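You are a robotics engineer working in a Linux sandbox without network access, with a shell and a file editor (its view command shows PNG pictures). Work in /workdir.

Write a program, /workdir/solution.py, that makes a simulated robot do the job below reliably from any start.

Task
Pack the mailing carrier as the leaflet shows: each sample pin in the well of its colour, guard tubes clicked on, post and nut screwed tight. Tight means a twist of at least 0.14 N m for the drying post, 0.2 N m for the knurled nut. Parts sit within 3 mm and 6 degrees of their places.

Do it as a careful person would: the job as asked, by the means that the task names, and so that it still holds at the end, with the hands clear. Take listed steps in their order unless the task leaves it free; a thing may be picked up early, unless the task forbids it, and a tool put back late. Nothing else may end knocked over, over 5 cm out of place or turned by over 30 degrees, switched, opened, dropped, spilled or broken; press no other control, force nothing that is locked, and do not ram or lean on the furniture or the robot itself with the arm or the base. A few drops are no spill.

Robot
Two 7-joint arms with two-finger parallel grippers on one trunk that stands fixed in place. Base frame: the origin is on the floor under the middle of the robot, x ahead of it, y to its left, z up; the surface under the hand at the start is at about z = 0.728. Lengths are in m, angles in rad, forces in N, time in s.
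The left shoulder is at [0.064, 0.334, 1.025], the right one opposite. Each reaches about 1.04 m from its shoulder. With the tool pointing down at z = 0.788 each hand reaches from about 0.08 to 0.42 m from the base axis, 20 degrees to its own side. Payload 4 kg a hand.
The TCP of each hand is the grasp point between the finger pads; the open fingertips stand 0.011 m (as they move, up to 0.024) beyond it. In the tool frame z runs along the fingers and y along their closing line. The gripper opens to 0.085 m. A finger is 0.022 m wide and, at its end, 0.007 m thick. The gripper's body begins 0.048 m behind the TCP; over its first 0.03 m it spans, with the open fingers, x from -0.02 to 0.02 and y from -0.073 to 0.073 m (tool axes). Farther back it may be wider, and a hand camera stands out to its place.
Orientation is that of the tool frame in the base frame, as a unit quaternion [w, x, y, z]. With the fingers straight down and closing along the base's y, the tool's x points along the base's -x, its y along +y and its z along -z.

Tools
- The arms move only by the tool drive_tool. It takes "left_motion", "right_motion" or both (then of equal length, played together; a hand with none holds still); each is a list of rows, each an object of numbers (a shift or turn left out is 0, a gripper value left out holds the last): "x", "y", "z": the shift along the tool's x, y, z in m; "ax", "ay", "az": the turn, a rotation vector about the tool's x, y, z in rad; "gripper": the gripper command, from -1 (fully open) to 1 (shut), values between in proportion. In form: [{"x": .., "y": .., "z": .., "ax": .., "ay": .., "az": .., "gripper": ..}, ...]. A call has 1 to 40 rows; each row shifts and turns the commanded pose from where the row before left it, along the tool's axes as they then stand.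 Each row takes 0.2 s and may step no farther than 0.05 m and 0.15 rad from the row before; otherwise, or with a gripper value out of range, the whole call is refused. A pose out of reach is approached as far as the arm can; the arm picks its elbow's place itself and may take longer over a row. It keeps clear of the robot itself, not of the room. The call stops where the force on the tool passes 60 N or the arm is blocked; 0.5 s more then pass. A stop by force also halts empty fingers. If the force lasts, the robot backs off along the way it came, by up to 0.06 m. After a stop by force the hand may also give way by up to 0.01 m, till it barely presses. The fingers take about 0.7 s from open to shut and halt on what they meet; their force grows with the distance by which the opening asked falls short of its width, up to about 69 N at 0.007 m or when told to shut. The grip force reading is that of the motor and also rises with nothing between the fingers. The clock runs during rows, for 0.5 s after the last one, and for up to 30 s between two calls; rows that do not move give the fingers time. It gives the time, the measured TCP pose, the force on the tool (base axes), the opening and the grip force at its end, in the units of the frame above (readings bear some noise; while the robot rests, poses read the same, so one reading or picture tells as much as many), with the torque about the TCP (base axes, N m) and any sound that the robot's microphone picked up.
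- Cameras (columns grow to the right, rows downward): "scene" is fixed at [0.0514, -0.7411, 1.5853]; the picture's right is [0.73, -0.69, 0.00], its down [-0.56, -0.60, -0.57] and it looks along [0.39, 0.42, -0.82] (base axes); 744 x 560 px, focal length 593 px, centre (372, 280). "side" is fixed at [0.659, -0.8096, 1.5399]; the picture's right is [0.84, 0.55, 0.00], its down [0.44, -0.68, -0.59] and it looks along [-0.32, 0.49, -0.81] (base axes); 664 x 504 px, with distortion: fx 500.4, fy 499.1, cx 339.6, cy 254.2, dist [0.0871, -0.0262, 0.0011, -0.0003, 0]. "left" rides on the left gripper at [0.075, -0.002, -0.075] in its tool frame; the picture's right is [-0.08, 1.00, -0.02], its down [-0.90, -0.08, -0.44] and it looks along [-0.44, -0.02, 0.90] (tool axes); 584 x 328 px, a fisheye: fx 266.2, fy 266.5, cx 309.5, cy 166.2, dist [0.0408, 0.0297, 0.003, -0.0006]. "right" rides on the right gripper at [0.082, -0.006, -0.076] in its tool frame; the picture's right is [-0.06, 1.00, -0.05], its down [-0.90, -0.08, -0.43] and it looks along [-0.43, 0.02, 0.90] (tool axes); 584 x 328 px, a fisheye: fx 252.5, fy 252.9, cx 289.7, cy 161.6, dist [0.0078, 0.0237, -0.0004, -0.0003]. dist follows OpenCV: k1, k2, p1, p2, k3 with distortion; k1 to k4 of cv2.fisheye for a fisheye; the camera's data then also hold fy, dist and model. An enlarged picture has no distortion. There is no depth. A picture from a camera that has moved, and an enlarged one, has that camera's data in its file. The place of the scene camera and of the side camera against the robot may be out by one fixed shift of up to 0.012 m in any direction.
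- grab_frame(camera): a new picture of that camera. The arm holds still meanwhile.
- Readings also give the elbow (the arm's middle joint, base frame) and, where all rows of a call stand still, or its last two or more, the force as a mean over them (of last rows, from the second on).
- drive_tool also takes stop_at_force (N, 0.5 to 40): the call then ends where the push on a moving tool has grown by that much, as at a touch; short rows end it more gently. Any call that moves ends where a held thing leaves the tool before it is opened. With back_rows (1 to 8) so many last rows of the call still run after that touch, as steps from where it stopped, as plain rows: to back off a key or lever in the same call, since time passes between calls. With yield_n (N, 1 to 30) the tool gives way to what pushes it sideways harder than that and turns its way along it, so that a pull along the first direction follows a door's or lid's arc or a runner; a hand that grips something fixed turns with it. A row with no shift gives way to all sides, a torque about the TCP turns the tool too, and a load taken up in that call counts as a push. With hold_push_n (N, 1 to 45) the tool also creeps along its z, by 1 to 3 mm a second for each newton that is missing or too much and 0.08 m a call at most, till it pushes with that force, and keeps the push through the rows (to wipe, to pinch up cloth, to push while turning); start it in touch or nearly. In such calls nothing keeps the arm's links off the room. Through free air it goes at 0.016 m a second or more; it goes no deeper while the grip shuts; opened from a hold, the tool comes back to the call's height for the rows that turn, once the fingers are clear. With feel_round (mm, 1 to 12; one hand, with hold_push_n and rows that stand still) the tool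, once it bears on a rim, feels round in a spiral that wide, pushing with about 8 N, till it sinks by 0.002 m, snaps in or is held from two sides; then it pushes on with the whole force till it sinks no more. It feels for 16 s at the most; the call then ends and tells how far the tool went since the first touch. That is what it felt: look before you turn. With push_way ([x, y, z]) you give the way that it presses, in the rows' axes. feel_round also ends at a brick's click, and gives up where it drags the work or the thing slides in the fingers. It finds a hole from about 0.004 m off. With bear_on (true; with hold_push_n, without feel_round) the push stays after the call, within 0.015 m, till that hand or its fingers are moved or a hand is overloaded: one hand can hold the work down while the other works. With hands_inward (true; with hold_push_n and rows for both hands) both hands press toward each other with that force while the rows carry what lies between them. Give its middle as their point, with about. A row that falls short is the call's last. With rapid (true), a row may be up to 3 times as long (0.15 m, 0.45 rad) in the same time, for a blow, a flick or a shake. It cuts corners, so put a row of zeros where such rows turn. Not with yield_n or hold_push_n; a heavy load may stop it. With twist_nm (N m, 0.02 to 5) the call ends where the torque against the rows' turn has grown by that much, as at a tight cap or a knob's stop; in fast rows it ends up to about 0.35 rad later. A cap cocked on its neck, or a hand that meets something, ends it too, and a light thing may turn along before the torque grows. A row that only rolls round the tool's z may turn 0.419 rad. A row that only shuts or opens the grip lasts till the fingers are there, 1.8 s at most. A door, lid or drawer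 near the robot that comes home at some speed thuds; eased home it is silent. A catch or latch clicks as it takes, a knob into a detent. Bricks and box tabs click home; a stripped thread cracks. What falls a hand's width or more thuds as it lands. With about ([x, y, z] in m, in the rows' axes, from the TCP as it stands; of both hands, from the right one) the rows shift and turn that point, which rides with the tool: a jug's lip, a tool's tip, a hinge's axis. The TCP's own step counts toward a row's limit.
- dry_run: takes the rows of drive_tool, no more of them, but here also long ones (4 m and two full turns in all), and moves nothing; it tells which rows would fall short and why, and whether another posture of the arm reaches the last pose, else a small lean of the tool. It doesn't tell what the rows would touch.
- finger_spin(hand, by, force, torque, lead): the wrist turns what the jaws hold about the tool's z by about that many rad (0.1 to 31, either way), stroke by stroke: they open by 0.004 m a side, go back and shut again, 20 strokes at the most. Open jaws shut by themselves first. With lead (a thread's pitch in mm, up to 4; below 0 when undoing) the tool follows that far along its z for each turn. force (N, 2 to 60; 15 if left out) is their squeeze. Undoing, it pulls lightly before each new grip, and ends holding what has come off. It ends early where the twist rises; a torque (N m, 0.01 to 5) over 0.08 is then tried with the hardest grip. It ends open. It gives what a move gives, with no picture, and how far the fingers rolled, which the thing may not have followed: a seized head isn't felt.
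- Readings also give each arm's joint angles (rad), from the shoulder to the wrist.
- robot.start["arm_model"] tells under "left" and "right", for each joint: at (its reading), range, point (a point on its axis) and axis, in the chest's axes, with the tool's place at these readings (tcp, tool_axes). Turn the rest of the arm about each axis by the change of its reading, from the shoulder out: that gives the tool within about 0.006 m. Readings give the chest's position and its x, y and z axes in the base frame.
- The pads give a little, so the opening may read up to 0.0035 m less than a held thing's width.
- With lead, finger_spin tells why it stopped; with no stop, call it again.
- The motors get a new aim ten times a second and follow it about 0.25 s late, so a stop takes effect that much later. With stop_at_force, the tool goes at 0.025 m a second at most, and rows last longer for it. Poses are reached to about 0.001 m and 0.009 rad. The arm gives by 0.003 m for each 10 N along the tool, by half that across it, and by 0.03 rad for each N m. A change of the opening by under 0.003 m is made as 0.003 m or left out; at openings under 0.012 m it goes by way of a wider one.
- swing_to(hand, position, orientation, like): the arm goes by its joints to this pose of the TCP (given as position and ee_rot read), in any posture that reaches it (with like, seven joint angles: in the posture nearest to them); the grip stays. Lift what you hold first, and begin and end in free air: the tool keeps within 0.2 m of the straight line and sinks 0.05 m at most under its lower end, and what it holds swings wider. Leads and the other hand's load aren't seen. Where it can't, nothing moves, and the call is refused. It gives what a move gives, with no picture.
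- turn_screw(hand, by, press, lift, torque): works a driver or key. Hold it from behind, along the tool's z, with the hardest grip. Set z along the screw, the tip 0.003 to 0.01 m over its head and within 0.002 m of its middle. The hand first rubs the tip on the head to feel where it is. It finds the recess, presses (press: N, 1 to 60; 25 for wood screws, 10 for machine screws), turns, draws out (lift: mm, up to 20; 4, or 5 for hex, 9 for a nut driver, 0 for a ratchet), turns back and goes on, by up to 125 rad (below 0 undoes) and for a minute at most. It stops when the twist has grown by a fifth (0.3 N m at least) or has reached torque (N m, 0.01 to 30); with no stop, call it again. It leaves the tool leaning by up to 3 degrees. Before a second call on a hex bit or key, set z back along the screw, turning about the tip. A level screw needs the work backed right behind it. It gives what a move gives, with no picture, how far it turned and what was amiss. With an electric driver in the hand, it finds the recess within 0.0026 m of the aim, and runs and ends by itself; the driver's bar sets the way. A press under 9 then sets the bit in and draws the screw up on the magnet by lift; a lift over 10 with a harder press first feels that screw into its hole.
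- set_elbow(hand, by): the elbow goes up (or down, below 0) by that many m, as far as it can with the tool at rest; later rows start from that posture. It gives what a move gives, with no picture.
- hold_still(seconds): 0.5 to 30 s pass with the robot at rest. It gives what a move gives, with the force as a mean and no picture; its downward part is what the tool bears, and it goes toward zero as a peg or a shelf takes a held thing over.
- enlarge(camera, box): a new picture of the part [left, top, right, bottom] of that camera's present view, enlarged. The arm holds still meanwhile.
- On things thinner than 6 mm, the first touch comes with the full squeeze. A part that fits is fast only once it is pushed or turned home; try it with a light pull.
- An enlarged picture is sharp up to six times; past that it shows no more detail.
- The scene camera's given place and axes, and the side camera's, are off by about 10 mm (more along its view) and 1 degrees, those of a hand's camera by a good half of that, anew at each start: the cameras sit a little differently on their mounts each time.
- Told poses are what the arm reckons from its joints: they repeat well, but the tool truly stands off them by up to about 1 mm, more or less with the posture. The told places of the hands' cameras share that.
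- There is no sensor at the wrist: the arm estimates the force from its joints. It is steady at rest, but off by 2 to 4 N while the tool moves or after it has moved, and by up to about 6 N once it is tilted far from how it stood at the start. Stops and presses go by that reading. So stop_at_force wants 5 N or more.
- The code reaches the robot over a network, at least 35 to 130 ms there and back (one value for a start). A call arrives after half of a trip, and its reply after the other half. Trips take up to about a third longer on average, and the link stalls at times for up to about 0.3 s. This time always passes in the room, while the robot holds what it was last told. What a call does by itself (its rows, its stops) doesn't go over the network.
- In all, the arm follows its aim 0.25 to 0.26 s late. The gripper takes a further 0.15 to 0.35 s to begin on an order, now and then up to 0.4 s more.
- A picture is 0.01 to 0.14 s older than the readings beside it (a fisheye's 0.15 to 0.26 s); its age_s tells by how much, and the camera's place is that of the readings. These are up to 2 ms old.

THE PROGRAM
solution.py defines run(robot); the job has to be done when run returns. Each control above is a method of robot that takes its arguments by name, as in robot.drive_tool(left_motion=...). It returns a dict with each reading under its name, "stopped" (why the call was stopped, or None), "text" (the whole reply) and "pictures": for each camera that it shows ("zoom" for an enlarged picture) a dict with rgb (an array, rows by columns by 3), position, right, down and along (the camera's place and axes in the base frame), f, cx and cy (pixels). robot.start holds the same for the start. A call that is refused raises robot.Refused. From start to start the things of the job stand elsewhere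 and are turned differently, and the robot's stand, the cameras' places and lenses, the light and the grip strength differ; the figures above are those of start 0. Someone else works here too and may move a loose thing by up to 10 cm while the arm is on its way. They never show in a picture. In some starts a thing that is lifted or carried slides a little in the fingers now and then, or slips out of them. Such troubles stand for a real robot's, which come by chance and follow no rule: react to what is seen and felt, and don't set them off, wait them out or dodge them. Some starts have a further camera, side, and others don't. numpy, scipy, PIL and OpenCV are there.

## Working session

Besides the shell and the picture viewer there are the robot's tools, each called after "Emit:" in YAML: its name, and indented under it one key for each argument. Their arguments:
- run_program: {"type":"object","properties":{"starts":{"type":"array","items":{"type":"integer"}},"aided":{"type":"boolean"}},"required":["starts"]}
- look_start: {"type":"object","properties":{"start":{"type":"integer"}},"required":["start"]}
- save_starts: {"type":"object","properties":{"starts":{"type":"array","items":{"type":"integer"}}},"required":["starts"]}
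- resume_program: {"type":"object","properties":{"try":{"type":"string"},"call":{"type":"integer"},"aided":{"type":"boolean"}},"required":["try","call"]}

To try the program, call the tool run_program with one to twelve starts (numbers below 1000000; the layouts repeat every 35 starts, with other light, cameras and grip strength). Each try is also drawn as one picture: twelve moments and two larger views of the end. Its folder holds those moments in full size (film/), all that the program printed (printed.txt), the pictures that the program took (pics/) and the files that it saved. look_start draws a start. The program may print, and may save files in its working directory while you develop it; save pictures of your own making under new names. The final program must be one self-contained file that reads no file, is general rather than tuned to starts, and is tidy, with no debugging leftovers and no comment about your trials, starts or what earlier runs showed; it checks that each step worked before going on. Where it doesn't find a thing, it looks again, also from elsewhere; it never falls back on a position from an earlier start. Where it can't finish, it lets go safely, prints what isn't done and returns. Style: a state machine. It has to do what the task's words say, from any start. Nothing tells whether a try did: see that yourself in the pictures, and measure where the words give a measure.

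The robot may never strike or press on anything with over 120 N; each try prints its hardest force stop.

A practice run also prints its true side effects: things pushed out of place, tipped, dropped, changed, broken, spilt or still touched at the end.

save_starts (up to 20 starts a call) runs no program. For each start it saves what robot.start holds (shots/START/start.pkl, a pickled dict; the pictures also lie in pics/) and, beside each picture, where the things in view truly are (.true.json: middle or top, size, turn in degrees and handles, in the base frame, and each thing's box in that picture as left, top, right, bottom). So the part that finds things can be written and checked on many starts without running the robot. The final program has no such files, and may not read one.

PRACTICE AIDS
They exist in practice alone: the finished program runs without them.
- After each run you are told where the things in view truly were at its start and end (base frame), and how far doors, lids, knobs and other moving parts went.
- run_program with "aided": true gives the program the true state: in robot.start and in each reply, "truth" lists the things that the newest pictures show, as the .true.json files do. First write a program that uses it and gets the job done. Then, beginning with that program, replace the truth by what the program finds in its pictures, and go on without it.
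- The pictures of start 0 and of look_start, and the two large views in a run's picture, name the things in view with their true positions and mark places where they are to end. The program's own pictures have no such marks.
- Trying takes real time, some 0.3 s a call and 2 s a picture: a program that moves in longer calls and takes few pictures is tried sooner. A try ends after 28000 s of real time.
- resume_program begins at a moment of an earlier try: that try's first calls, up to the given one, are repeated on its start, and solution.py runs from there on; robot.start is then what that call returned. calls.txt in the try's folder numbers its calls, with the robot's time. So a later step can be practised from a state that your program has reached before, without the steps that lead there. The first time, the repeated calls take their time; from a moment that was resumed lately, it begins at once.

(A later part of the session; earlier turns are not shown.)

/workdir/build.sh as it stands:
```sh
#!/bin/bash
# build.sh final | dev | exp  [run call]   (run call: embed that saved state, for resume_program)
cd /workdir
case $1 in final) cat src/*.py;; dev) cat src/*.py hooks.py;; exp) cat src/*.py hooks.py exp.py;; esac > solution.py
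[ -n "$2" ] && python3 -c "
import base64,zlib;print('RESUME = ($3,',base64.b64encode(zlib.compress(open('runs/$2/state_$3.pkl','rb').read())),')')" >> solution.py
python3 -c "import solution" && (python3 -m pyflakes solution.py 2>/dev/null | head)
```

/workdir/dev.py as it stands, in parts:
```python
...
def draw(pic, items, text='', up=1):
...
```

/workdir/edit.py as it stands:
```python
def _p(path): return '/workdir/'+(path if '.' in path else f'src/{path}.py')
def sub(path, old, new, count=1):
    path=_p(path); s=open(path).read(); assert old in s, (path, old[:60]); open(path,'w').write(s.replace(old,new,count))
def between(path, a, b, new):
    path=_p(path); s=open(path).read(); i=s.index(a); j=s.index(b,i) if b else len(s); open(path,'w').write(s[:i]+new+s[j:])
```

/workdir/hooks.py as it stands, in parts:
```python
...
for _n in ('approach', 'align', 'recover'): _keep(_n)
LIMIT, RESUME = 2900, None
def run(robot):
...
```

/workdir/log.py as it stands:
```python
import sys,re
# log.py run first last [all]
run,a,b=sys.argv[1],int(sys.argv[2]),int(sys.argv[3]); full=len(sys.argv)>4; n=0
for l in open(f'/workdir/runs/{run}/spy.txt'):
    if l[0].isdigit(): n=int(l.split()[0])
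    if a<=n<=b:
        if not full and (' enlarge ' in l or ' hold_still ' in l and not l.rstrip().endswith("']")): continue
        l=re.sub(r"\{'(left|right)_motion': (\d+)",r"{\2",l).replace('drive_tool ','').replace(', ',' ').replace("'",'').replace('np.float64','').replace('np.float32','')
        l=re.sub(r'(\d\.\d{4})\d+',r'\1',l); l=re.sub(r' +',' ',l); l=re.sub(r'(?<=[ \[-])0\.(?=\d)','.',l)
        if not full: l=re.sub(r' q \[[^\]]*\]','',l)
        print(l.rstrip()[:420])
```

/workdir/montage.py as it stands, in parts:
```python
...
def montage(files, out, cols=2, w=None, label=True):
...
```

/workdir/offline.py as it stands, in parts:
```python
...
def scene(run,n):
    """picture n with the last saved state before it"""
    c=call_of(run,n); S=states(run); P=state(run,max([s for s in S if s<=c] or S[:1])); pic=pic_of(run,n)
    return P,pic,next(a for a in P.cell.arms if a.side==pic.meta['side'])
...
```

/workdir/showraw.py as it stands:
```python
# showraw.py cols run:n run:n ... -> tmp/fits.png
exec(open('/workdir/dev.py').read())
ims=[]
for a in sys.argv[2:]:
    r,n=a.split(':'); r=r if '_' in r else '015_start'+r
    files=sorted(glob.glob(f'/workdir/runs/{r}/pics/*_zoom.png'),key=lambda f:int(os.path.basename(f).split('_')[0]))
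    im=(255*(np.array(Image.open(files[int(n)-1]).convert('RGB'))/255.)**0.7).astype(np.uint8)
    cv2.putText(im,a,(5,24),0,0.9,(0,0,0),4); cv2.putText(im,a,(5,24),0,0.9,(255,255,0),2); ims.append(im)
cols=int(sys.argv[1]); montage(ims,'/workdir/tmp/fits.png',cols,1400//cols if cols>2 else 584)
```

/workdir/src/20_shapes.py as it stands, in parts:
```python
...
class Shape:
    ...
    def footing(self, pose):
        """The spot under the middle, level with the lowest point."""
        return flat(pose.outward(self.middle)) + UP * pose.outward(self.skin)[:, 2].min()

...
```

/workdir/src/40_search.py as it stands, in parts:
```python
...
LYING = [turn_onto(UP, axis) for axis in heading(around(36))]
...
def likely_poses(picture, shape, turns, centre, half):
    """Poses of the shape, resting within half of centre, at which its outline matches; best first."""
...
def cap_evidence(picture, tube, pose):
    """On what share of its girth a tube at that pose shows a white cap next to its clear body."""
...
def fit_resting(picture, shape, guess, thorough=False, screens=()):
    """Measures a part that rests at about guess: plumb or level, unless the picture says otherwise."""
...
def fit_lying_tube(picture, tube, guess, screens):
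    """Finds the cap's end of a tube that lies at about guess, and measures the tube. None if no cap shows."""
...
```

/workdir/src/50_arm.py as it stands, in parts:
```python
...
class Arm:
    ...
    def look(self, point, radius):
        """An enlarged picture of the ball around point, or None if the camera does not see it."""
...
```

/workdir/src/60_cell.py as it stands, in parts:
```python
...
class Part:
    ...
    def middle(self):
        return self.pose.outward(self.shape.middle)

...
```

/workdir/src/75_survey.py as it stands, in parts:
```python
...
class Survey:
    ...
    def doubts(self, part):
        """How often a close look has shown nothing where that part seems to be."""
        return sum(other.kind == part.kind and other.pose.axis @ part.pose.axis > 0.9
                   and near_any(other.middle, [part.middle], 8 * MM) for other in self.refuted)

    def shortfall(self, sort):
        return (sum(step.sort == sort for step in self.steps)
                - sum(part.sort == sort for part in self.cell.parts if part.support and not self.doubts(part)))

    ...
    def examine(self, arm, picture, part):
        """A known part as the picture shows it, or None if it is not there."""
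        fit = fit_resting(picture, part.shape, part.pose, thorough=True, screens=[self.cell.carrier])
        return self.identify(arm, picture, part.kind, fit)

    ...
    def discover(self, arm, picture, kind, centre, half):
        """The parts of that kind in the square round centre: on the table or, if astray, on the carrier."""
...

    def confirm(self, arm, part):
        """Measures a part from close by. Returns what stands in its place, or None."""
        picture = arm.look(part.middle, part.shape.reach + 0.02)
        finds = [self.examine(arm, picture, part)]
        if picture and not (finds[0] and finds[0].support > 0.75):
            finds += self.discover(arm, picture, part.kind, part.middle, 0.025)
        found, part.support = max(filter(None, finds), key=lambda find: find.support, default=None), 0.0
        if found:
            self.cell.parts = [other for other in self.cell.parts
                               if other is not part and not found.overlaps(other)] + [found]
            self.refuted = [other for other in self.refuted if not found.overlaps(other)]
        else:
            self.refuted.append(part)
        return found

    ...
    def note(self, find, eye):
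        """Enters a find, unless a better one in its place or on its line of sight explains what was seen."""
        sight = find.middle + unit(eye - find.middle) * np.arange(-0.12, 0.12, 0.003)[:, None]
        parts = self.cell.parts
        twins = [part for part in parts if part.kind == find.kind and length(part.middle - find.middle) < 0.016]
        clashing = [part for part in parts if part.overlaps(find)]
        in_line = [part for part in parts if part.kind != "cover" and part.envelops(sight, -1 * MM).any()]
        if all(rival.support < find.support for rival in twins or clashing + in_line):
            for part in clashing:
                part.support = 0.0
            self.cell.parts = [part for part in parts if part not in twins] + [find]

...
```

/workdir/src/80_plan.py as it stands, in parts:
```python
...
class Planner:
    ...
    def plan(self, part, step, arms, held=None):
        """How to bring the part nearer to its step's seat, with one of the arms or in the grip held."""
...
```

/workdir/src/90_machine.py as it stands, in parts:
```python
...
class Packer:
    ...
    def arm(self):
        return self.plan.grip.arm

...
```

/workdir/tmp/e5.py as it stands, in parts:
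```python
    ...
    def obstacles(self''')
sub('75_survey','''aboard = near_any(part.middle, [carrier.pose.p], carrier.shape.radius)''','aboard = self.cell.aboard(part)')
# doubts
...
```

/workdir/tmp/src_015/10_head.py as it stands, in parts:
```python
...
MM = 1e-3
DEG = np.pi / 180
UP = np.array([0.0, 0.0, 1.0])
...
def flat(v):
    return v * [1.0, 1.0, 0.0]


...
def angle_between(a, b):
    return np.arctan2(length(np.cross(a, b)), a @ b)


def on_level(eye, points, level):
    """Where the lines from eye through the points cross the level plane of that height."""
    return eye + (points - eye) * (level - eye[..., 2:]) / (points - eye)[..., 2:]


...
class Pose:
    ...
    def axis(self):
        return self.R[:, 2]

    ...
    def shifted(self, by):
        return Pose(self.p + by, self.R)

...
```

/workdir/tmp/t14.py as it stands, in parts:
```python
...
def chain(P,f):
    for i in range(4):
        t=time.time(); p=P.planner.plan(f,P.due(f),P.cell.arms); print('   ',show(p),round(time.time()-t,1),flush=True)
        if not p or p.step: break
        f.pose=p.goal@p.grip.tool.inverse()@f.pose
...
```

```bash
cd /workdir && cat > tmp/t15.py <<'E'
exec(open('/workdir/offline.py').read())
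ims=[]
for a in sys.argv[1:]:
    run,n=a.split(':'); P,pic,arm=scene(run if '_' in run else f'015_start{run}',int(n)); S=P.survey; part=P.plan.part; sh=part.shape; car=[P.cell.carrier]
    f=fit_resting(pic,sh,part.pose,True,car); print(a,'examine',round(f.support,2),'foot',round((part.footing[2]-P.cell.table)/MM,1))
    best=f
    for sc,g in likely_poses(pic,sh,LYING,flat(part.middle)+UP*(P.cell.table+0.004),0.025)[:4]:
        r=fit_lying_tube(pic,sh,g,car); q=fit_resting(pic,sh,g,True,car); best=max(best,q,key=lambda f:f.support)
        print('   ',round(float(sc),2),round(angle_between(g.axis,part.pose.axis)/DEG),r and round(r.support,2),round(q.support,2),round(cap_evidence(pic,sh,q.pose),2))
    ims.append(draw(pic,[(sh,best.pose)],a))
montage(ims,'/workdir/tmp/fits.png',len(ims),1320//max(len(ims),3))
E
python3 tmp/t15.py 37:286 37:334 42:359; python3 log.py 015_start42 590 611 | grep -E "SETB|scan pic|# plan|fitted" | cut -c1-170
```

```text
37:286 examine 0.46 foot -5.5
    0.47 177 None 0.88 0.0
    0.43 83 None 0.5 0.27
    0.42 97 0.51 0.48 0.0
    0.38 97 0.5 0.55 0.0
37:334 examine 0.47 foot 6.5
    0.49 174 None 0.8 0.0
    0.4 136 None 0.31 0.0
    0.39 84 None 0.29 0.13
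    0.39 94 None 0.38 0.0
42:359 examine 0.35 foot -11.9
    0.41 175 None 0.37 0.0
    0.4 175 None 0.76 0.0
    0.4 85 None 0.27 0.2
 # plan pin 1 [612. 57. 844.] [-.01 -.02 1. ] right tilt 0 w 34 cost .9 2.0 to [.613 .059 .78] cpu .06
 # fit measure_fitted pic 270 sup .86 shown .95 moved [ .11 .11 -.09] deg .09
 # fitted pin [ .14 .14 -.09] .09 .86 carrier [615.42 13.85 724.95] 34.07 .65
 # SETBACK there is no pin that can be taken
```

View /workdir/tmp/fits.png

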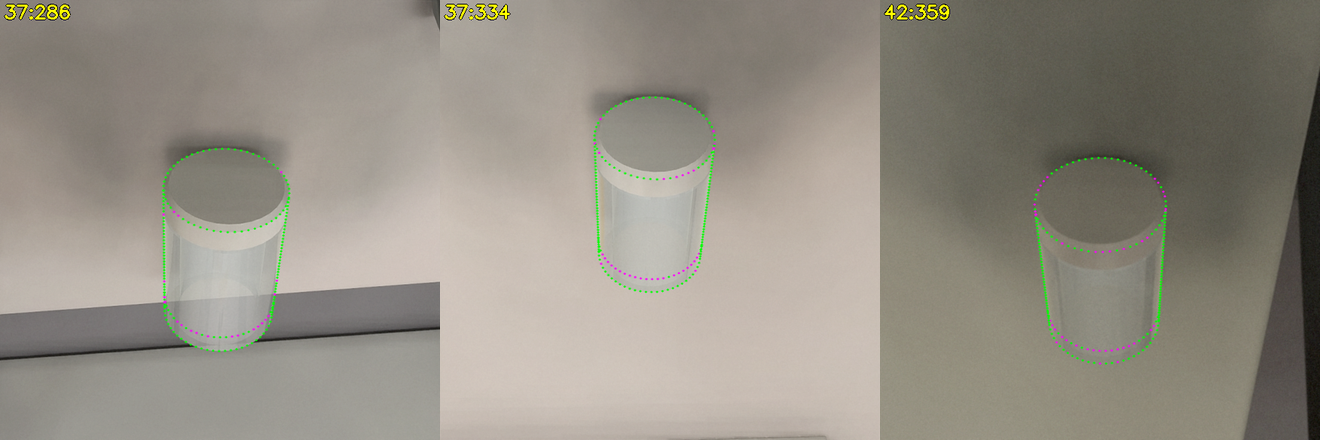

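```bash
cd /workdir && cat > tmp/e6.py <<'E'
from edit import *
between('75_survey','    def confirm(','        if found:','''    def confirm(self, arm, part):
        """Measures a part from close by; its height is in doubt. Returns what stands in its place, or None."""
        picture, finds = arm.look(part.middle, part.shape.reach + 0.02), []
        guesses = (replace(part, pose=part.pose.shifted(UP * rise * MM)) for rise in sorted(range(-12, 13, 4), key=abs))
        for find in filter(None, itertools.chain((self.examine(arm, picture, guess) for guess in guesses),
                                                 self.discover(arm, picture, part.kind, part.middle, 0.025))
                           if picture else ()):
            finds.append(find)
            if find.support > 0.75:
                break
        found, part.support = max(finds, key=lambda find: find.support, default=None), 0.0
''')
sub('75_survey','if part.support and not self.doubts(part)))','if part.support and self.doubts(part) < 2))')
sub('75_survey','''        sight = find.middle + unit''','''        sunk = max(self.cell.table - find.footing[2], 0.0)
        find.pose = find.pose.shifted(on_level(eye, find.middle, find.middle[2] + sunk) - find.middle)
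        sight = find.middle + unit''')
E
python3 -c "exec(open('tmp/e6.py').read())"; cat > tmp/t16.py <<'E'
exec(open('/workdir/offline.py').read())
for a in sys.argv[1:]:
    run,n=a.split(':'); P,pic,arm=scene(run if '_' in run else f'015_start{run}',int(n)); arm.look=lambda *a: pic; p=P.plan.part
    t=time.time(); f=P.survey.confirm(arm,p); print(a,f and (round(f.support,2),round(f.pose.axis@p.pose.axis,2),round((f.footing[2]-P.cell.table)/MM,1)),round(time.time()-t,1))
E
python3 tmp/t16.py 37:286 37:334 42:359 && ./build.sh dev
```

```text
37:286 (0.93, np.float64(1.0), np.float64(0.2)) 0.3
37:334 (0.93, np.float64(1.0), np.float64(0.0)) 0.4
42:359 (0.84, np.float64(1.0), np.float64(-0.4)) 0.4
```

```bash
cd /workdir && sed -i 's/^LIMIT, RESUME = 2900/LIMIT, RESUME = 3100/' hooks.py && ./build.sh dev
```

```text
(no output)
```

Emit:
run_program:
  starts: [12,13,14,15,16,17,18,19,20,21,22,23]

```text
start 12: the program ran to its end; ended at 1981 s after 1253 calls; force stops 0; side effects: none; picture: runs/017_start12/film.png
truly, at the start (base frame, m): carrier base middle [0.567, -0.066, 0.754], turned -4.0 degrees; red sample pin middle [0.431, 0.222, 0.76], turned 66.0 degrees; yellow sample pin middle [0.69, 0.139, 0.76], turned -51.0 degrees; green sample pin middle [0.431, -0.016, 0.76], turned 66.0 degrees; blue sample pin middle [0.387, -0.025, 0.76], turned -11.0 degrees; orange sample pin middle [0.365, 0.144, 0.76], turned -1.0 degrees; purple sample pin middle [0.581, -0.172, 0.76], turned 12.0 degrees; carrier cover middle [0.575, -0.289, 0.784], turned -95.0 degrees; sealing washer middle [0.604, 0.22, 0.742], turned -134.0 degrees; guard tube middle [0.371, -0.074, 0.749], turned -15.0 degrees; guard tube middle [0.443, -0.372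, 0.759], turned 138.0 degrees; guard tube middle [0.669, -0.303, 0.749], turned -110.0 degrees; guard tube middle [0.337, -0.168, 0.749], turned -101.0 degrees; guard tube middle [0.399, -0.171, 0.759], turned 161.0 degrees; guard tube middle [0.457, -0.137, 0.749], turned 67.0 degrees; drying post middle [0.624, 0.148, 0.807], turned -113.0 degrees
truly, at the end (base frame, m): carrier base middle [0.57, -0.066, 0.754], turned -7.0 degrees; red sample pin middle [0.544, -0.102, 0.781], turned 102.0 degrees; yellow sample pin middle [0.588, -0.107, 0.781], turned 169.0 degrees; green sample pin middle [0.615, -0.072, 0.781], turned 62.0 degrees; blue sample pin middle [0.597, -0.031, 0.781], turned 6.0 degrees; orange sample pin middle [0.553, -0.025, 0.781], turned -24.0 degrees; purple sample pin middle [0.526, -0.061, 0.781], turned -31.0 degrees; carrier cover middle [0.571, -0.066, 0.799], turned -75.0 degrees; sealing washer middle [0.571, -0.067, 0.85], turned 126.0 degrees; guard tube middle [0.615, -0.072, 0.795], turned 162.0 degrees; guard tube middle [0.553, -0.025, 0.795], turned -98.0 degrees; guard tube middle [0.526, -0.061, 0.795], turned -71.0 degrees; guard tube middle [0.544, -0.102, 0.795], turned 112.0 degrees; guard tube middle [0.597, -0.031, 0.795], turned 80.0 degrees; guard tube middle [0.588, -0.107, 0.795], turned -38.0 degrees; drying post middle [0.57, -0.066, 0.812], turned -24.0 degrees
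approach: [323] the pin is not where it was
the carrier is packed
sim 1981.0 calls 1253 real 3719 {'drive_tool': 1950, 'hold_still': 351, 'enlarge': 604, 'set_elbow': 30} cpu 418

start 13: the program ran to its end; ended at 1328 s after 867 calls; force stops 0; side effects: none; picture: runs/017_start13/film.png
truly, at the start (base frame, m): carrier base middle [0.633, 0.05, 0.756], turned 137.0 degrees; red sample pin middle [0.678, 0.208, 0.763], turned 84.0 degrees; yellow sample pin middle [0.515, 0.281, 0.763], turned -6.0 degrees; green sample pin middle [0.368, 0.148, 0.763], turned 82.0 degrees; blue sample pin middle [0.828, 0.109, 0.763], turned -30.0 degrees; orange sample pin middle [0.45, 0.011, 0.763], turned -176.0 degrees; purple sample pin middle [0.706, 0.166, 0.763], turned 30.0 degrees; carrier cover middle [0.812, -0.065, 0.788], turned -57.0 degrees; sealing washer middle [0.423, 0.051, 0.744], turned 24.0 degrees; guard tube middle [0.533, 0.006, 0.751], turned 57.0 degrees; guard tube middle [0.884, -0.15, 0.751], turned 178.0 degrees; guard tube middle [0.518, -0.087, 0.751], turned 143.0 degrees; guard tube middle [0.57, -0.116, 0.751], turned -35.0 degrees; guard tube middle [0.682, -0.203, 0.761], turned -90.0 degrees; guard tube middle [0.704, -0.304, 0.751], turned 177.0 degrees; drying post middle [0.622, 0.257, 0.812], turned 160.0 degrees
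truly, at the end (base frame, m): carrier base middle [0.633, 0.05, 0.756], turned 137.0 degrees; red sample pin middle [0.678, 0.064, 0.784], turned 44.0 degrees; yellow sample pin middle [0.644, 0.096, 0.784], turned -85.0 degrees; green sample pin middle [0.599, 0.083, 0.784], turned 119.0 degrees; blue sample pin middle [0.588, 0.036, 0.784], turned -50.0 degrees; orange sample pin middle [0.623, 0.004, 0.784], turned -116.0 degrees; purple sample pin middle [0.668, 0.018, 0.784], turned 49.0 degrees; carrier cover middle [0.812, -0.065, 0.788], turned -57.0 degrees; sealing washer middle [0.423, 0.051, 0.744], turned 24.0 degrees; guard tube middle [0.644, 0.096, 0.799], turned 118.0 degrees; guard tube middle [0.884, -0.15, 0.751], turned 178.0 degrees; guard tube middle [0.668, 0.018, 0.799], turned -98.0 degrees; guard tube middle [0.678, 0.064, 0.799], turned 167.0 degrees; guard tube middle [0.623, 0.004, 0.799], turned -131.0 degrees; guard tube middle [0.599, 0.083, 0.799], turned -63.0 degrees; drying post middle [0.622, 0.256, 0.812], turned 160.0 degrees
take: [513] the tube has shifted
choose: [827] there is no tube that can be taken
choose: [830] there is no tube that can be taken
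choose: [833] there is no tube that can be taken
choose: [836] there is no tube that can be taken
choose: [839] there is no tube that can be taken
choose: [842] there is no tube that can be taken
choose: [845] there is no tube that can be taken
choose: [848] there is no tube that can be taken
choose: [851] there is no tube that can be taken
choose: [854] there is no tube that can be taken
choose: [857] there is no tube that can be taken
choose: [860] there is no tube that can be taken
choose: [863] there is no tube that can be taken
choose: [866] there is no tube that can be taken
not done: tube, post, cover, washer, nut
sim 1327.8 calls 867 real 2302 {'drive_tool': 936, 'set_elbow': 16, 'hold_still': 226, 'enlarge': 402} cpu 387

start 14: the program ran to its end; ended at 1724 s after 1129 calls; force stops 0; side effects: none; picture: runs/017_start14/film.png
truly, at the start (base frame, m): carrier base middle [0.59, -0.058, 0.744], turned -104.0 degrees; red sample pin middle [0.435, 0.244, 0.75], turned 73.0 degrees; yellow sample pin middle [0.379, -0.081, 0.75], turned -160.0 degrees; green sample pin middle [0.471, -0.027, 0.75], turned -136.0 degrees; blue sample pin middle [0.576, 0.242, 0.75], turned 27.0 degrees; orange sample pin middle [0.49, 0.12, 0.756], turned 136.0 degrees; purple sample pin middle [0.495, 0.261, 0.75], turned -20.0 degrees; carrier cover middle [0.575, -0.217, 0.775], turned 10.0 degrees; sealing washer middle [0.36, 0.144, 0.732], turned -40.0 degrees; guard tube middle [0.398, -0.284, 0.749], turned -47.0 degrees; guard tube middle [0.561, -0.352, 0.739], turned 148.0 degrees; guard tube middle [0.31, -0.173, 0.739], turned 34.0 degrees; guard tube middle [0.327, -0.062, 0.739], turned -178.0 degrees; guard tube middle [0.384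, 0.055, 0.739], turned 14.0 degrees; guard tube middle [0.324, -0.277, 0.739], turned -12.0 degrees; drying post middle [0.618, 0.167, 0.799], turned 135.0 degrees
truly, at the end (base frame, m): carrier base middle [0.591, -0.058, 0.744], turned -104.0 degrees; red sample pin middle [0.558, -0.026, 0.772], turned -147.0 degrees; yellow sample pin middle [0.547, -0.071, 0.772], turned 180.0 degrees; green sample pin middle [0.58, -0.103, 0.772], turned -77.0 degrees; blue sample pin middle [0.624, -0.091, 0.772], turned 7.0 degrees; orange sample pin middle [0.636, -0.046, 0.772], turned 75.0 degrees; purple sample pin middle [0.602, -0.013, 0.772], turned -101.0 degrees; carrier cover middle [0.591, -0.059, 0.791], turned 29.0 degrees; sealing washer middle [0.591, -0.058, 0.843], turned -20.0 degrees; guard tube middle [0.602, -0.013, 0.786], turned -89.0 degrees; guard tube middle [0.547, -0.071, 0.786], turned 45.0 degrees; guard tube middle [0.58, -0.103, 0.786], turned 174.0 degrees; guard tube middle [0.624, -0.091, 0.786], turned 162.0 degrees; guard tube middle [0.636, -0.046, 0.786], turned -126.0 degrees; guard tube middle [0.558, -0.026, 0.786], turned -55.0 degrees; drying post middle [0.591, -0.058, 0.804], turned -128.0 degrees
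approach: [663] the tube is not where it was
the carrier is packed
sim 1724.3 calls 1129 real 3244 {'drive_tool': 1827, 'hold_still': 311, 'enlarge': 414, 'set_elbow': 25} cpu 342

start 15: the program ran to its end; ended at 1724 s after 1140 calls; force stops 0; side effects: none; picture: runs/017_start15/film.png
truly, at the start (base frame, m): carrier base middle [0.601, -0.049, 0.747], turned -59.0 degrees; red sample pin middle [0.529, 0.24, 0.753], turned -141.0 degrees; yellow sample pin middle [0.688, 0.063, 0.753], turned -118.0 degrees; green sample pin middle [0.491, -0.064, 0.753], turned -65.0 degrees; blue sample pin middle [0.348, 0.084, 0.753], turned -99.0 degrees; orange sample pin middle [0.41, 0.165, 0.753], turned -28.0 degrees; purple sample pin middle [0.562, 0.278, 0.753], turned 97.0 degrees; carrier cover middle [0.793, -0.138, 0.778], turned -54.0 degrees; sealing washer middle [0.388, 0.117, 0.734], turned -45.0 degrees; guard tube middle [0.516, -0.235, 0.741], turned -14.0 degrees; guard tube middle [0.694, -0.421, 0.741], turned -158.0 degrees; guard tube middle [0.494, -0.187, 0.741], turned 0.0 degrees; guard tube middle [0.771, 0.011, 0.741], turned 20.0 degrees; guard tube middle [0.64, -0.359, 0.741], turned -37.0 degrees; guard tube middle [0.799, -0.303, 0.746], turned 68.0 degrees; drying post middle [0.556, 0.101, 0.802], turned -14.0 degrees
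truly, at the end (base frame, m): carrier base middle [0.605, -0.05, 0.747], turned -64.0 degrees; red sample pin middle [0.558, -0.047, 0.775], turned 114.0 degrees; yellow sample pin middle [0.579, -0.089, 0.775], turned -124.0 degrees; green sample pin middle [0.626, -0.092, 0.775], turned -30.0 degrees; blue sample pin middle [0.653, -0.053, 0.775], turned -143.0 degrees; orange sample pin middle [0.631, -0.01, 0.775], turned -133.0 degrees; purple sample pin middle [0.584, -0.007, 0.775], turned 136.0 degrees; carrier cover middle [0.605, -0.049, 0.794], turned -35.0 degrees; sealing washer middle [0.606, -0.05, 0.848], turned -146.0 degrees; guard tube middle [0.653, -0.053, 0.79], turned -179.0 degrees; guard tube middle [0.631, -0.01, 0.79], turned 168.0 degrees; guard tube middle [0.579, -0.089, 0.79], turned -126.0 degrees; guard tube middle [0.558, -0.047, 0.79], turned 94.0 degrees; guard tube middle [0.626, -0.092, 0.79], turned 177.0 degrees; guard tube middle [0.584, -0.007, 0.79], turned 107.0 degrees; drying post middle [0.605, -0.05, 0.808], turned -27.0 degrees
the carrier is packed
sim 1724.2 calls 1140 real 3148 {'drive_tool': 1680, 'set_elbow': 17, 'hold_still': 313, 'enlarge': 411} cpu 363

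start 16: the program ran to its end; ended at 1656 s after 1153 calls; force stops 0; side effects: none; picture: runs/017_start16/film.png
truly, at the start (base frame, m): carrier base middle [0.589, 0.134, 0.743], turned -46.0 degrees; red sample pin middle [0.453, 0.072, 0.749], turned -70.0 degrees; yellow sample pin middle [0.429, -0.041, 0.749], turned 158.0 degrees; green sample pin middle [0.271, 0.144, 0.749], turned -175.0 degrees; blue sample pin middle [0.486, 0.03, 0.749], turned -73.0 degrees; orange sample pin middle [0.539, -0.002, 0.749], turned -45.0 degrees; purple sample pin middle [0.578, 0.294, 0.749], turned -108.0 degrees; carrier cover middle [0.733, -0.008, 0.774], turned -55.0 degrees; sealing washer middle [0.366, 0.056, 0.73], turned 135.0 degrees; guard tube middle [0.395, 0.032, 0.738], turned 5.0 degrees; guard tube middle [0.786, -0.133, 0.738], turned 13.0 degrees; guard tube middle [0.602, -0.211, 0.738], turned 92.0 degrees; guard tube middle [0.499, -0.134, 0.738], turned -161.0 degrees; guard tube middle [0.733, 0.114, 0.738], turned 20.0 degrees; guard tube middle [0.755, -0.225, 0.738], turned -162.0 degrees; drying post middle [0.497, 0.279, 0.797], turned -84.0 degrees
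truly, at the end (base frame, m): carrier base middle [0.591, 0.133, 0.743], turned -54.0 degrees; red sample pin middle [0.545, 0.128, 0.77], turned -78.0 degrees; yellow sample pin middle [0.572, 0.091, 0.77], turned 171.0 degrees; green sample pin middle [0.618, 0.096, 0.77], turned -103.0 degrees; blue sample pin middle [0.637, 0.138, 0.77], turned -80.0 degrees; orange sample pin middle [0.609, 0.175, 0.77], turned 7.0 degrees; purple sample pin middle [0.563, 0.17, 0.77], turned -75.0 degrees; carrier cover middle [0.591, 0.133, 0.789], turned -55.0 degrees; sealing washer middle [0.591, 0.133, 0.842], turned -146.0 degrees; guard tube middle [0.572, 0.091, 0.785], turned -82.0 degrees; guard tube middle [0.563, 0.17, 0.785], turned -53.0 degrees; guard tube middle [0.618, 0.096, 0.785], turned -116.0 degrees; guard tube middle [0.637, 0.138, 0.785], turned -88.0 degrees; guard tube middle [0.545, 0.128, 0.785], turned -135.0 degrees; guard tube middle [0.609, 0.175, 0.785], turned 99.0 degrees; drying post middle [0.591, 0.133, 0.803], turned 129.0 degrees
the carrier is packed
sim 1656.0 calls 1153 real 3066 {'drive_tool': 1675, 'set_elbow': 17, 'hold_still': 295, 'enlarge': 411} cpu 333

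start 17: the program ran to its end; ended at 1487 s after 1099 calls; force stops 0; side effects: none; picture: runs/017_start17/film.png
truly, at the start (base frame, m): carrier base middle [0.599, -0.005, 0.737], turned 27.0 degrees; red sample pin middle [0.338, 0.103, 0.744], turned -11.0 degrees; yellow sample pin middle [0.519, 0.328, 0.744], turned 89.0 degrees; green sample pin middle [0.415, 0.308, 0.744], turned -177.0 degrees; blue sample pin middle [0.531, 0.139, 0.744], turned 99.0 degrees; orange sample pin middle [0.345, 0.294, 0.744], turned -25.0 degrees; purple sample pin middle [0.674, 0.245, 0.744], turned -36.0 degrees; carrier cover middle [0.629, -0.191, 0.768], turned -91.0 degrees; sealing washer middle [0.384, 0.039, 0.725], turned -91.0 degrees; guard tube middle [0.353, -0.29, 0.732], turned 127.0 degrees; guard tube middle [0.369, -0.188, 0.732], turned 118.0 degrees; guard tube middle [0.489, -0.017, 0.732], turned -50.0 degrees; guard tube middle [0.411, 0.018, 0.732], turned 14.0 degrees; guard tube middle [0.461, 0.06, 0.732], turned -20.0 degrees; guard tube middle [0.469, -0.23, 0.741], turned -129.0 degrees; drying post middle [0.6, 0.248, 0.792], turned 125.0 degrees
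truly, at the end (base frame, m): carrier base middle [0.6, -0.004, 0.737], turned 27.0 degrees; red sample pin middle [0.598, -0.051, 0.765], turned -11.0 degrees; yellow sample pin middle [0.639, -0.03, 0.765], turned 108.0 degrees; green sample pin middle [0.642, 0.017, 0.765], turned 64.0 degrees; blue sample pin middle [0.603, 0.042, 0.765], turned 40.0 degrees; orange sample pin middle [0.561, 0.021, 0.765], turned 15.0 degrees; purple sample pin middle [0.559, -0.025, 0.765], turned -115.0 degrees; carrier cover middle [0.601, -0.005, 0.784], turned -71.0 degrees; sealing washer middle [0.601, -0.004, 0.836], turned -132.0 degrees; guard tube middle [0.559, -0.025, 0.779], turned -132.0 degrees; guard tube middle [0.561, 0.021, 0.779], turned 120.0 degrees; guard tube middle [0.642, 0.017, 0.779], turned 173.0 degrees; guard tube middle [0.603, 0.042, 0.779], turned 55.0 degrees; guard tube middle [0.639, -0.03, 0.779], turned 142.0 degrees; guard tube middle [0.598, -0.051, 0.779], turned 128.0 degrees; drying post middle [0.6, -0.004, 0.797], turned -78.0 degrees
take: [423] the tube has shifted
the carrier is packed
sim 1487.2 calls 1099 real 2742 {'drive_tool': 1527, 'hold_still': 282, 'enlarge': 411, 'set_elbow': 14} cpu 235

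start 18: the program ran to its end; ended at 1694 s after 1129 calls; force stops 0; side effects: none; picture: runs/017_start18/film.png
truly, at the start (base frame, m): carrier base middle [0.629, 0.042, 0.748], turned 48.0 degrees; red sample pin middle [0.512, 0.319, 0.755], turned 118.0 degrees; yellow sample pin middle [0.644, 0.234, 0.755], turned 73.0 degrees; green sample pin middle [0.678, 0.2, 0.755], turned -14.0 degrees; blue sample pin middle [0.584, 0.156, 0.755], turned 78.0 degrees; orange sample pin middle [0.475, 0.008, 0.755], turned 117.0 degrees; purple sample pin middle [0.549, -0.163, 0.755], turned -30.0 degrees; carrier cover middle [0.817, -0.016, 0.78], turned -42.0 degrees; sealing washer middle [0.339, 0.048, 0.736], turned -56.0 degrees; guard tube middle [0.724, 0.14, 0.743], turned 155.0 degrees; guard tube middle [0.865, -0.145, 0.743], turned -64.0 degrees; guard tube middle [0.58, -0.095, 0.743], turned 79.0 degrees; guard tube middle [0.662, -0.059, 0.743], turned 149.0 degrees; guard tube middle [0.521, -0.107, 0.743], turned -54.0 degrees; guard tube middle [0.74, -0.261, 0.752], turned 71.0 degrees; drying post middle [0.53, 0.231, 0.803], turned 175.0 degrees
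truly, at the end (base frame, m): carrier base middle [0.632, 0.041, 0.748], turned 42.0 degrees; red sample pin middle [0.642, -0.004, 0.776], turned 152.0 degrees; yellow sample pin middle [0.677, 0.027, 0.776], turned 8.0 degrees; green sample pin middle [0.667, 0.072, 0.776], turned 0.0 degrees; blue sample pin middle [0.622, 0.087, 0.776], turned 92.0 degrees; orange sample pin middle [0.588, 0.055, 0.776], turned 170.0 degrees; purple sample pin middle [0.598, 0.01, 0.776], turned -55.0 degrees; carrier cover middle [0.632, 0.041, 0.795], turned -46.0 degrees; sealing washer middle [0.632, 0.041, 0.848], turned -120.0 degrees; guard tube middle [0.677, 0.027, 0.791], turned -150.0 degrees; guard tube middle [0.588, 0.055, 0.791], turned -3.0 degrees; guard tube middle [0.642, -0.004, 0.791], turned -107.0 degrees; guard tube middle [0.622, 0.087, 0.791], turned 134.0 degrees; guard tube middle [0.667, 0.072, 0.791], turned -180.0 degrees; guard tube middle [0.598, 0.01, 0.791], turned -140.0 degrees; drying post middle [0.632, 0.041, 0.809], turned 23.0 degrees
take: [344] the tube has shifted
take: [359] the tube has shifted
the carrier is packed
sim 1694.0 calls 1129 real 2984 {'drive_tool': 1582, 'set_elbow': 20, 'hold_still': 318, 'enlarge': 444} cpu 301

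start 19: the program ran to its end; ended at 1593 s after 1086 calls; force stops 0; side effects: none; picture: runs/017_start19/film.png
truly, at the start (base frame, m): carrier base middle [0.653, -0.005, 0.738], turned -85.0 degrees; red sample pin middle [0.613, 0.312, 0.744], turned 139.0 degrees; yellow sample pin middle [0.526, 0.305, 0.744], turned 90.0 degrees; green sample pin middle [0.423, 0.155, 0.744], turned -142.0 degrees; blue sample pin middle [0.375, 0.237, 0.744], turned 161.0 degrees; orange sample pin middle [0.424, -0.031, 0.744], turned 25.0 degrees; purple sample pin middle [0.62, 0.117, 0.744], turned -11.0 degrees; carrier cover middle [0.663, -0.245, 0.769], turned -80.0 degrees; sealing washer middle [0.403, 0.025, 0.726], turned -104.0 degrees; guard tube middle [0.453, -0.242, 0.743], turned -175.0 degrees; guard tube middle [0.497, -0.1, 0.743], turned 78.0 degrees; guard tube middle [0.503, -0.218, 0.743], turned -74.0 degrees; guard tube middle [0.383, -0.109, 0.733], turned 114.0 degrees; guard tube middle [0.41, -0.29, 0.733], turned -2.0 degrees; guard tube middle [0.455, 0.024, 0.733], turned 162.0 degrees; drying post middle [0.665, 0.239, 0.792], turned -8.0 degrees
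truly, at the end (base frame, m): carrier base middle [0.669, -0.005, 0.738], turned -163.0 degrees; red sample pin middle [0.68, 0.04, 0.765], turned 0.0 degrees; yellow sample pin middle [0.636, 0.027, 0.765], turned -38.0 degrees; green sample pin middle [0.625, -0.018, 0.765], turned 180.0 degrees; blue sample pin middle [0.659, -0.05, 0.765], turned 46.0 degrees; orange sample pin middle [0.703, -0.036, 0.765], turned -72.0 degrees; purple sample pin middle [0.713, 0.008, 0.765], turned -48.0 degrees; carrier cover middle [0.67, -0.005, 0.784], turned -125.0 degrees; sealing washer middle [0.669, -0.005, 0.837], turned 172.0 degrees; guard tube middle [0.68, 0.04, 0.78], turned 96.0 degrees; guard tube middle [0.659, -0.05, 0.78], turned 131.0 degrees; guard tube middle [0.625, -0.018, 0.78], turned 153.0 degrees; guard tube middle [0.713, 0.008, 0.78], turned 103.0 degrees; guard tube middle [0.636, 0.027, 0.78], turned 3.0 degrees; guard tube middle [0.703, -0.036, 0.78], turned 144.0 degrees; drying post middle [0.669, -0.005, 0.798], turned 45.0 degrees
carry: [300] stopped in row 8 (left hand): the held thing left the tool; the commanded pose is now the measured one
the carrier is packed
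sim 1593.1 calls 1086 real 2973 {'drive_tool': 1642, 'hold_still': 305, 'enlarge': 462, 'set_elbow': 8} cpu 278

start 20: the program ran to its end; ended at 1140 s after 741 calls; force stops 0; side effects: none; picture: runs/017_start20/film.png
truly, at the start (base frame, m): carrier base middle [0.701, 0.038, 0.74], turned 127.0 degrees; red sample pin middle [0.564, -0.047, 0.747], turned 116.0 degrees; yellow sample pin middle [0.522, 0.283, 0.747], turned -113.0 degrees; green sample pin middle [0.373, 0.059, 0.747], turned 79.0 degrees; blue sample pin middle [0.675, 0.152, 0.747], turned 65.0 degrees; orange sample pin middle [0.494, -0.09, 0.747], turned 52.0 degrees; purple sample pin middle [0.444, -0.037, 0.747], turned 164.0 degrees; carrier cover middle [0.826, -0.088, 0.772], turned -44.0 degrees; sealing washer middle [0.597, -0.079, 0.728], turned -101.0 degrees; guard tube middle [0.896, -0.222, 0.735], turned 134.0 degrees; guard tube middle [0.64, -0.262, 0.735], turned -28.0 degrees; guard tube middle [0.933, -0.149, 0.735], turned -65.0 degrees; guard tube middle [0.525, -0.129, 0.735], turned 125.0 degrees; guard tube middle [0.481, 0.216, 0.735], turned 100.0 degrees; guard tube middle [0.637, -0.042, 0.735], turned 108.0 degrees; drying post middle [0.598, 0.184, 0.796], turned -55.0 degrees
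truly, at the end (base frame, m): carrier base middle [0.702, 0.038, 0.74], turned 126.0 degrees; red sample pin middle [0.749, 0.043, 0.768], turned 155.0 degrees; yellow sample pin middle [0.721, 0.082, 0.768], turned -133.0 degrees; green sample pin middle [0.675, 0.077, 0.768], turned 137.0 degrees; blue sample pin middle [0.655, 0.033, 0.768], turned 65.0 degrees; orange sample pin middle [0.683, -0.005, 0.768], turned 30.0 degrees; purple sample pin middle [0.73, 0.0, 0.768], turned -77.0 degrees; carrier cover middle [0.826, -0.088, 0.772], turned -44.0 degrees; sealing washer middle [0.597, -0.079, 0.728], turned -101.0 degrees; guard tube middle [0.675, 0.077, 0.783], turned -97.0 degrees; guard tube middle [0.721, 0.082, 0.783], turned -167.0 degrees; guard tube middle [0.933, -0.149, 0.735], turned -65.0 degrees; guard tube middle [0.73, 0.0, 0.783], turned -154.0 degrees; guard tube middle [0.683, -0.005, 0.783], turned -120.0 degrees; guard tube middle [0.749, 0.043, 0.783], turned -112.0 degrees; drying post middle [0.598, 0.184, 0.796], turned -55.0 degrees
take: [483] the tube has shifted
choose: [696] there is no tube that can be taken
choose: [700] there is no tube that can be taken
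choose: [703] there is no tube that can be taken
choose: [706] there is no tube that can be taken
choose: [709] there is no tube that can be taken
choose: [712] there is no tube that can be taken
choose: [715] there is no tube that can be taken
choose: [719] there is no tube that can be taken
choose: [723] there is no tube that can be taken
choose: [726] there is no tube that can be taken
choose: [729] there is no tube that can be taken
choose: [733] there is no tube that can be taken
choose: [737] there is no tube that can be taken
choose: [740] there is no tube that can be taken
not done: tube, post, cover, washer, nut
sim 1139.5 calls 741 real 2057 {'drive_tool': 845, 'hold_still': 186, 'enlarge': 300, 'set_elbow': 19} cpu 351

start 21: the program ran to its end; ended at 1622 s after 1103 calls; force stops 0; side effects: none; picture: runs/017_start21/film.png
truly, at the start (base frame, m): carrier base middle [0.599, -0.071, 0.736], turned -41.0 degrees; red sample pin middle [0.68, -0.152, 0.743], turned -20.0 degrees; yellow sample pin middle [0.471, -0.104, 0.743], turned 172.0 degrees; green sample pin middle [0.436, -0.16, 0.743], turned -112.0 degrees; blue sample pin middle [0.717, -0.207, 0.743], turned -86.0 degrees; orange sample pin middle [0.512, -0.268, 0.743], turned 116.0 degrees; purple sample pin middle [0.397, 0.1, 0.743], turned -122.0 degrees; carrier cover middle [0.863, -0.203, 0.767], turned -59.0 degrees; sealing washer middle [0.318, 0.051, 0.724], turned -8.0 degrees; guard tube middle [0.704, 0.019, 0.731], turned 119.0 degrees; guard tube middle [0.538, -0.195, 0.731], turned -87.0 degrees; guard tube middle [0.726, -0.29, 0.741], turned 81.0 degrees; guard tube middle [0.749, -0.156, 0.731], turned 128.0 degrees; guard tube middle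 [0.516, -0.235, 0.731], turned -169.0 degrees; guard tube middle [0.661, -0.352, 0.741], turned 167.0 degrees; drying post middle [0.531, 0.075, 0.789], turned -9.0 degrees
truly, at the end (base frame, m): carrier base middle [0.605, -0.066, 0.736], turned -104.0 degrees; red sample pin middle [0.573, -0.035, 0.763], turned -44.0 degrees; yellow sample pin middle [0.562, -0.078, 0.763], turned -31.0 degrees; green sample pin middle [0.594, -0.109, 0.763], turned -155.0 degrees; blue sample pin middle [0.637, -0.097, 0.763], turned -170.0 degrees; orange sample pin middle [0.648, -0.053, 0.763], turned -68.0 degrees; purple sample pin middle [0.616, -0.023, 0.763], turned 94.0 degrees; carrier cover middle [0.605, -0.066, 0.782], turned -76.0 degrees; sealing washer middle [0.605, -0.066, 0.832], turned -85.0 degrees; guard tube middle [0.616, -0.023, 0.777], turned 95.0 degrees; guard tube middle [0.637, -0.097, 0.777], turned -151.0 degrees; guard tube middle [0.648, -0.053, 0.777], turned 171.0 degrees; guard tube middle [0.573, -0.035, 0.777], turned 136.0 degrees; guard tube middle [0.594, -0.109, 0.777], turned -92.0 degrees; guard tube middle [0.562, -0.078, 0.777], turned 127.0 degrees; drying post middle [0.605, -0.066, 0.794], turned -80.0 degrees
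approach: [669] the tube is not where it was
the carrier is packed
sim 1622.4 calls 1103 real 3024 {'drive_tool': 1564, 'hold_still': 282, 'enlarge': 418, 'set_elbow': 27} cpu 372

start 22: the program ran to its end; ended at 1679 s after 1195 calls; force stops 0; side effects: none; picture: runs/017_start22/film.png
truly, at the start (base frame, m): carrier base middle [0.646, 0.119, 0.744], turned 102.0 degrees; red sample pin middle [0.463, -0.003, 0.75], turned -167.0 degrees; yellow sample pin middle [0.481, -0.124, 0.75], turned -117.0 degrees; green sample pin middle [0.56, 0.013, 0.75], turned 55.0 degrees; blue sample pin middle [0.274, 0.151, 0.75], turned -160.0 degrees; orange sample pin middle [0.455, -0.067, 0.75], turned 47.0 degrees; purple sample pin middle [0.584, 0.277, 0.75], turned -108.0 degrees; carrier cover middle [0.811, -0.059, 0.774], turned -166.0 degrees; sealing washer middle [0.418, -0.042, 0.731], turned -139.0 degrees; guard tube middle [0.578, -0.212, 0.739], turned 168.0 degrees; guard tube middle [0.516, -0.046, 0.739], turned -83.0 degrees; guard tube middle [0.714, -0.205, 0.749], turned -106.0 degrees; guard tube middle [0.407, 0.052, 0.739], turned 30.0 degrees; guard tube middle [0.631, -0.097, 0.749], turned 171.0 degrees; guard tube middle [0.496, 0.05, 0.739], turned -7.0 degrees; drying post middle [0.5, 0.246, 0.797], turned -63.0 degrees
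truly, at the end (base frame, m): carrier base middle [0.649, 0.12, 0.744], turned 94.0 degrees; red sample pin middle [0.69, 0.1, 0.771], turned -54.0 degrees; yellow sample pin middle [0.686, 0.145, 0.771], turned -125.0 degrees; green sample pin middle [0.646, 0.165, 0.771], turned 28.0 degrees; blue sample pin middle [0.608, 0.14, 0.771], turned 132.0 degrees; orange sample pin middle [0.611, 0.095, 0.771], turned 59.0 degrees; purple sample pin middle [0.652, 0.075, 0.771], turned -135.0 degrees; carrier cover middle [0.649, 0.12, 0.789], turned -147.0 degrees; sealing washer middle [0.649, 0.121, 0.84], turned -121.0 degrees; guard tube middle [0.646, 0.165, 0.785], turned -160.0 degrees; guard tube middle [0.686, 0.145, 0.785], turned 150.0 degrees; guard tube middle [0.608, 0.14, 0.785], turned -154.0 degrees; guard tube middle [0.652, 0.075, 0.785], turned -99.0 degrees; guard tube middle [0.611, 0.095, 0.785], turned 172.0 degrees; guard tube middle [0.69, 0.1, 0.785], turned -95.0 degrees; drying post middle [0.649, 0.12, 0.802], turned 54.0 degrees
take: [1024] the nut has shifted
the carrier is packed
sim 1678.7 calls 1195 real 3102 {'drive_tool': 1666, 'hold_still': 305, 'enlarge': 428, 'set_elbow': 16} cpu 340

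start 23: the program ran to its end; ended at 1315 s after 786 calls; force stops 0; side effects: none; picture: runs/017_start23/film.png
truly, at the start (base frame, m): carrier base middle [0.622, 0.105, 0.756], turned -31.0 degrees; red sample pin middle [0.643, 0.278, 0.762], turned -15.0 degrees; yellow sample pin middle [0.385, 0.217, 0.762], turned -4.0 degrees; green sample pin middle [0.462, 0.046, 0.762], turned -23.0 degrees; blue sample pin middle [0.418, 0.26, 0.762], turned 158.0 degrees; orange sample pin middle [0.361, 0.053, 0.762], turned 28.0 degrees; purple sample pin middle [0.538, 0.356, 0.762], turned 69.0 degrees; carrier cover middle [0.772, -0.038, 0.786], turned -48.0 degrees; sealing washer middle [0.587, -0.21, 0.744], turned 130.0 degrees; guard tube middle [0.508, -0.066, 0.751], turned -123.0 degrees; guard tube middle [0.846, 0.036, 0.751], turned 40.0 degrees; guard tube middle [0.659, -0.312, 0.751], turned -4.0 degrees; guard tube middle [0.704, -0.287, 0.761], turned -74.0 degrees; guard tube middle [0.724, 0.139, 0.751], turned 146.0 degrees; guard tube middle [0.769, -0.211, 0.761], turned 77.0 degrees; drying post middle [0.545, 0.237, 0.809], turned -68.0 degrees
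truly, at the end (base frame, m): carrier base middle [0.623, 0.105, 0.756], turned -30.0 degrees; red sample pin middle [0.584, 0.083, 0.783], turned -35.0 degrees; yellow sample pin middle [0.623, 0.06, 0.783], turned 56.0 degrees; green sample pin middle [0.661, 0.082, 0.783], turned 16.0 degrees; blue sample pin middle [0.662, 0.127, 0.783], turned 39.0 degrees; orange sample pin middle [0.623, 0.149, 0.783], turned 69.0 degrees; purple sample pin middle [0.584, 0.127, 0.783], turned 9.0 degrees; carrier cover middle [0.772, -0.038, 0.786], turned -48.0 degrees; sealing washer middle [0.587, -0.21, 0.744], turned 130.0 degrees; guard tube middle [0.662, 0.127, 0.797], turned -63.0 degrees; guard tube middle [0.846, 0.036, 0.751], turned 40.0 degrees; guard tube middle [0.623, 0.149, 0.797], turned -64.0 degrees; guard tube middle [0.661, 0.082, 0.797], turned 159.0 degrees; guard tube middle [0.623, 0.06, 0.797], turned -177.0 degrees; guard tube middle [0.584, 0.127, 0.797], turned -77.0 degrees; drying post middle [0.545, 0.237, 0.809], turned -68.0 degrees
take: [467] the tube has shifted
choose: [732] there is no tube that can be taken
choose: [736] there is no tube that can be taken
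choose: [740] there is no tube that can be taken
choose: [744] there is no tube that can be taken
choose: [748] there is no tube that can be taken
choose: [752] there is no tube that can be taken
choose: [756] there is no tube that can be taken
choose: [760] there is no tube that can be taken
choose: [764] there is no tube that can be taken
choose: [768] there is no tube that can be taken
choose: [772] there is no tube that can be taken
choose: [776] there is no tube that can be taken
choose: [780] there is no tube that can be taken
choose: [784] there is no tube that can be taken
not done: tube, post, cover, washer, nut
sim 1315.3 calls 786 real 2323 {'drive_tool': 955, 'hold_still': 191, 'enlarge': 294, 'set_elbow': 16} cpu 453
```

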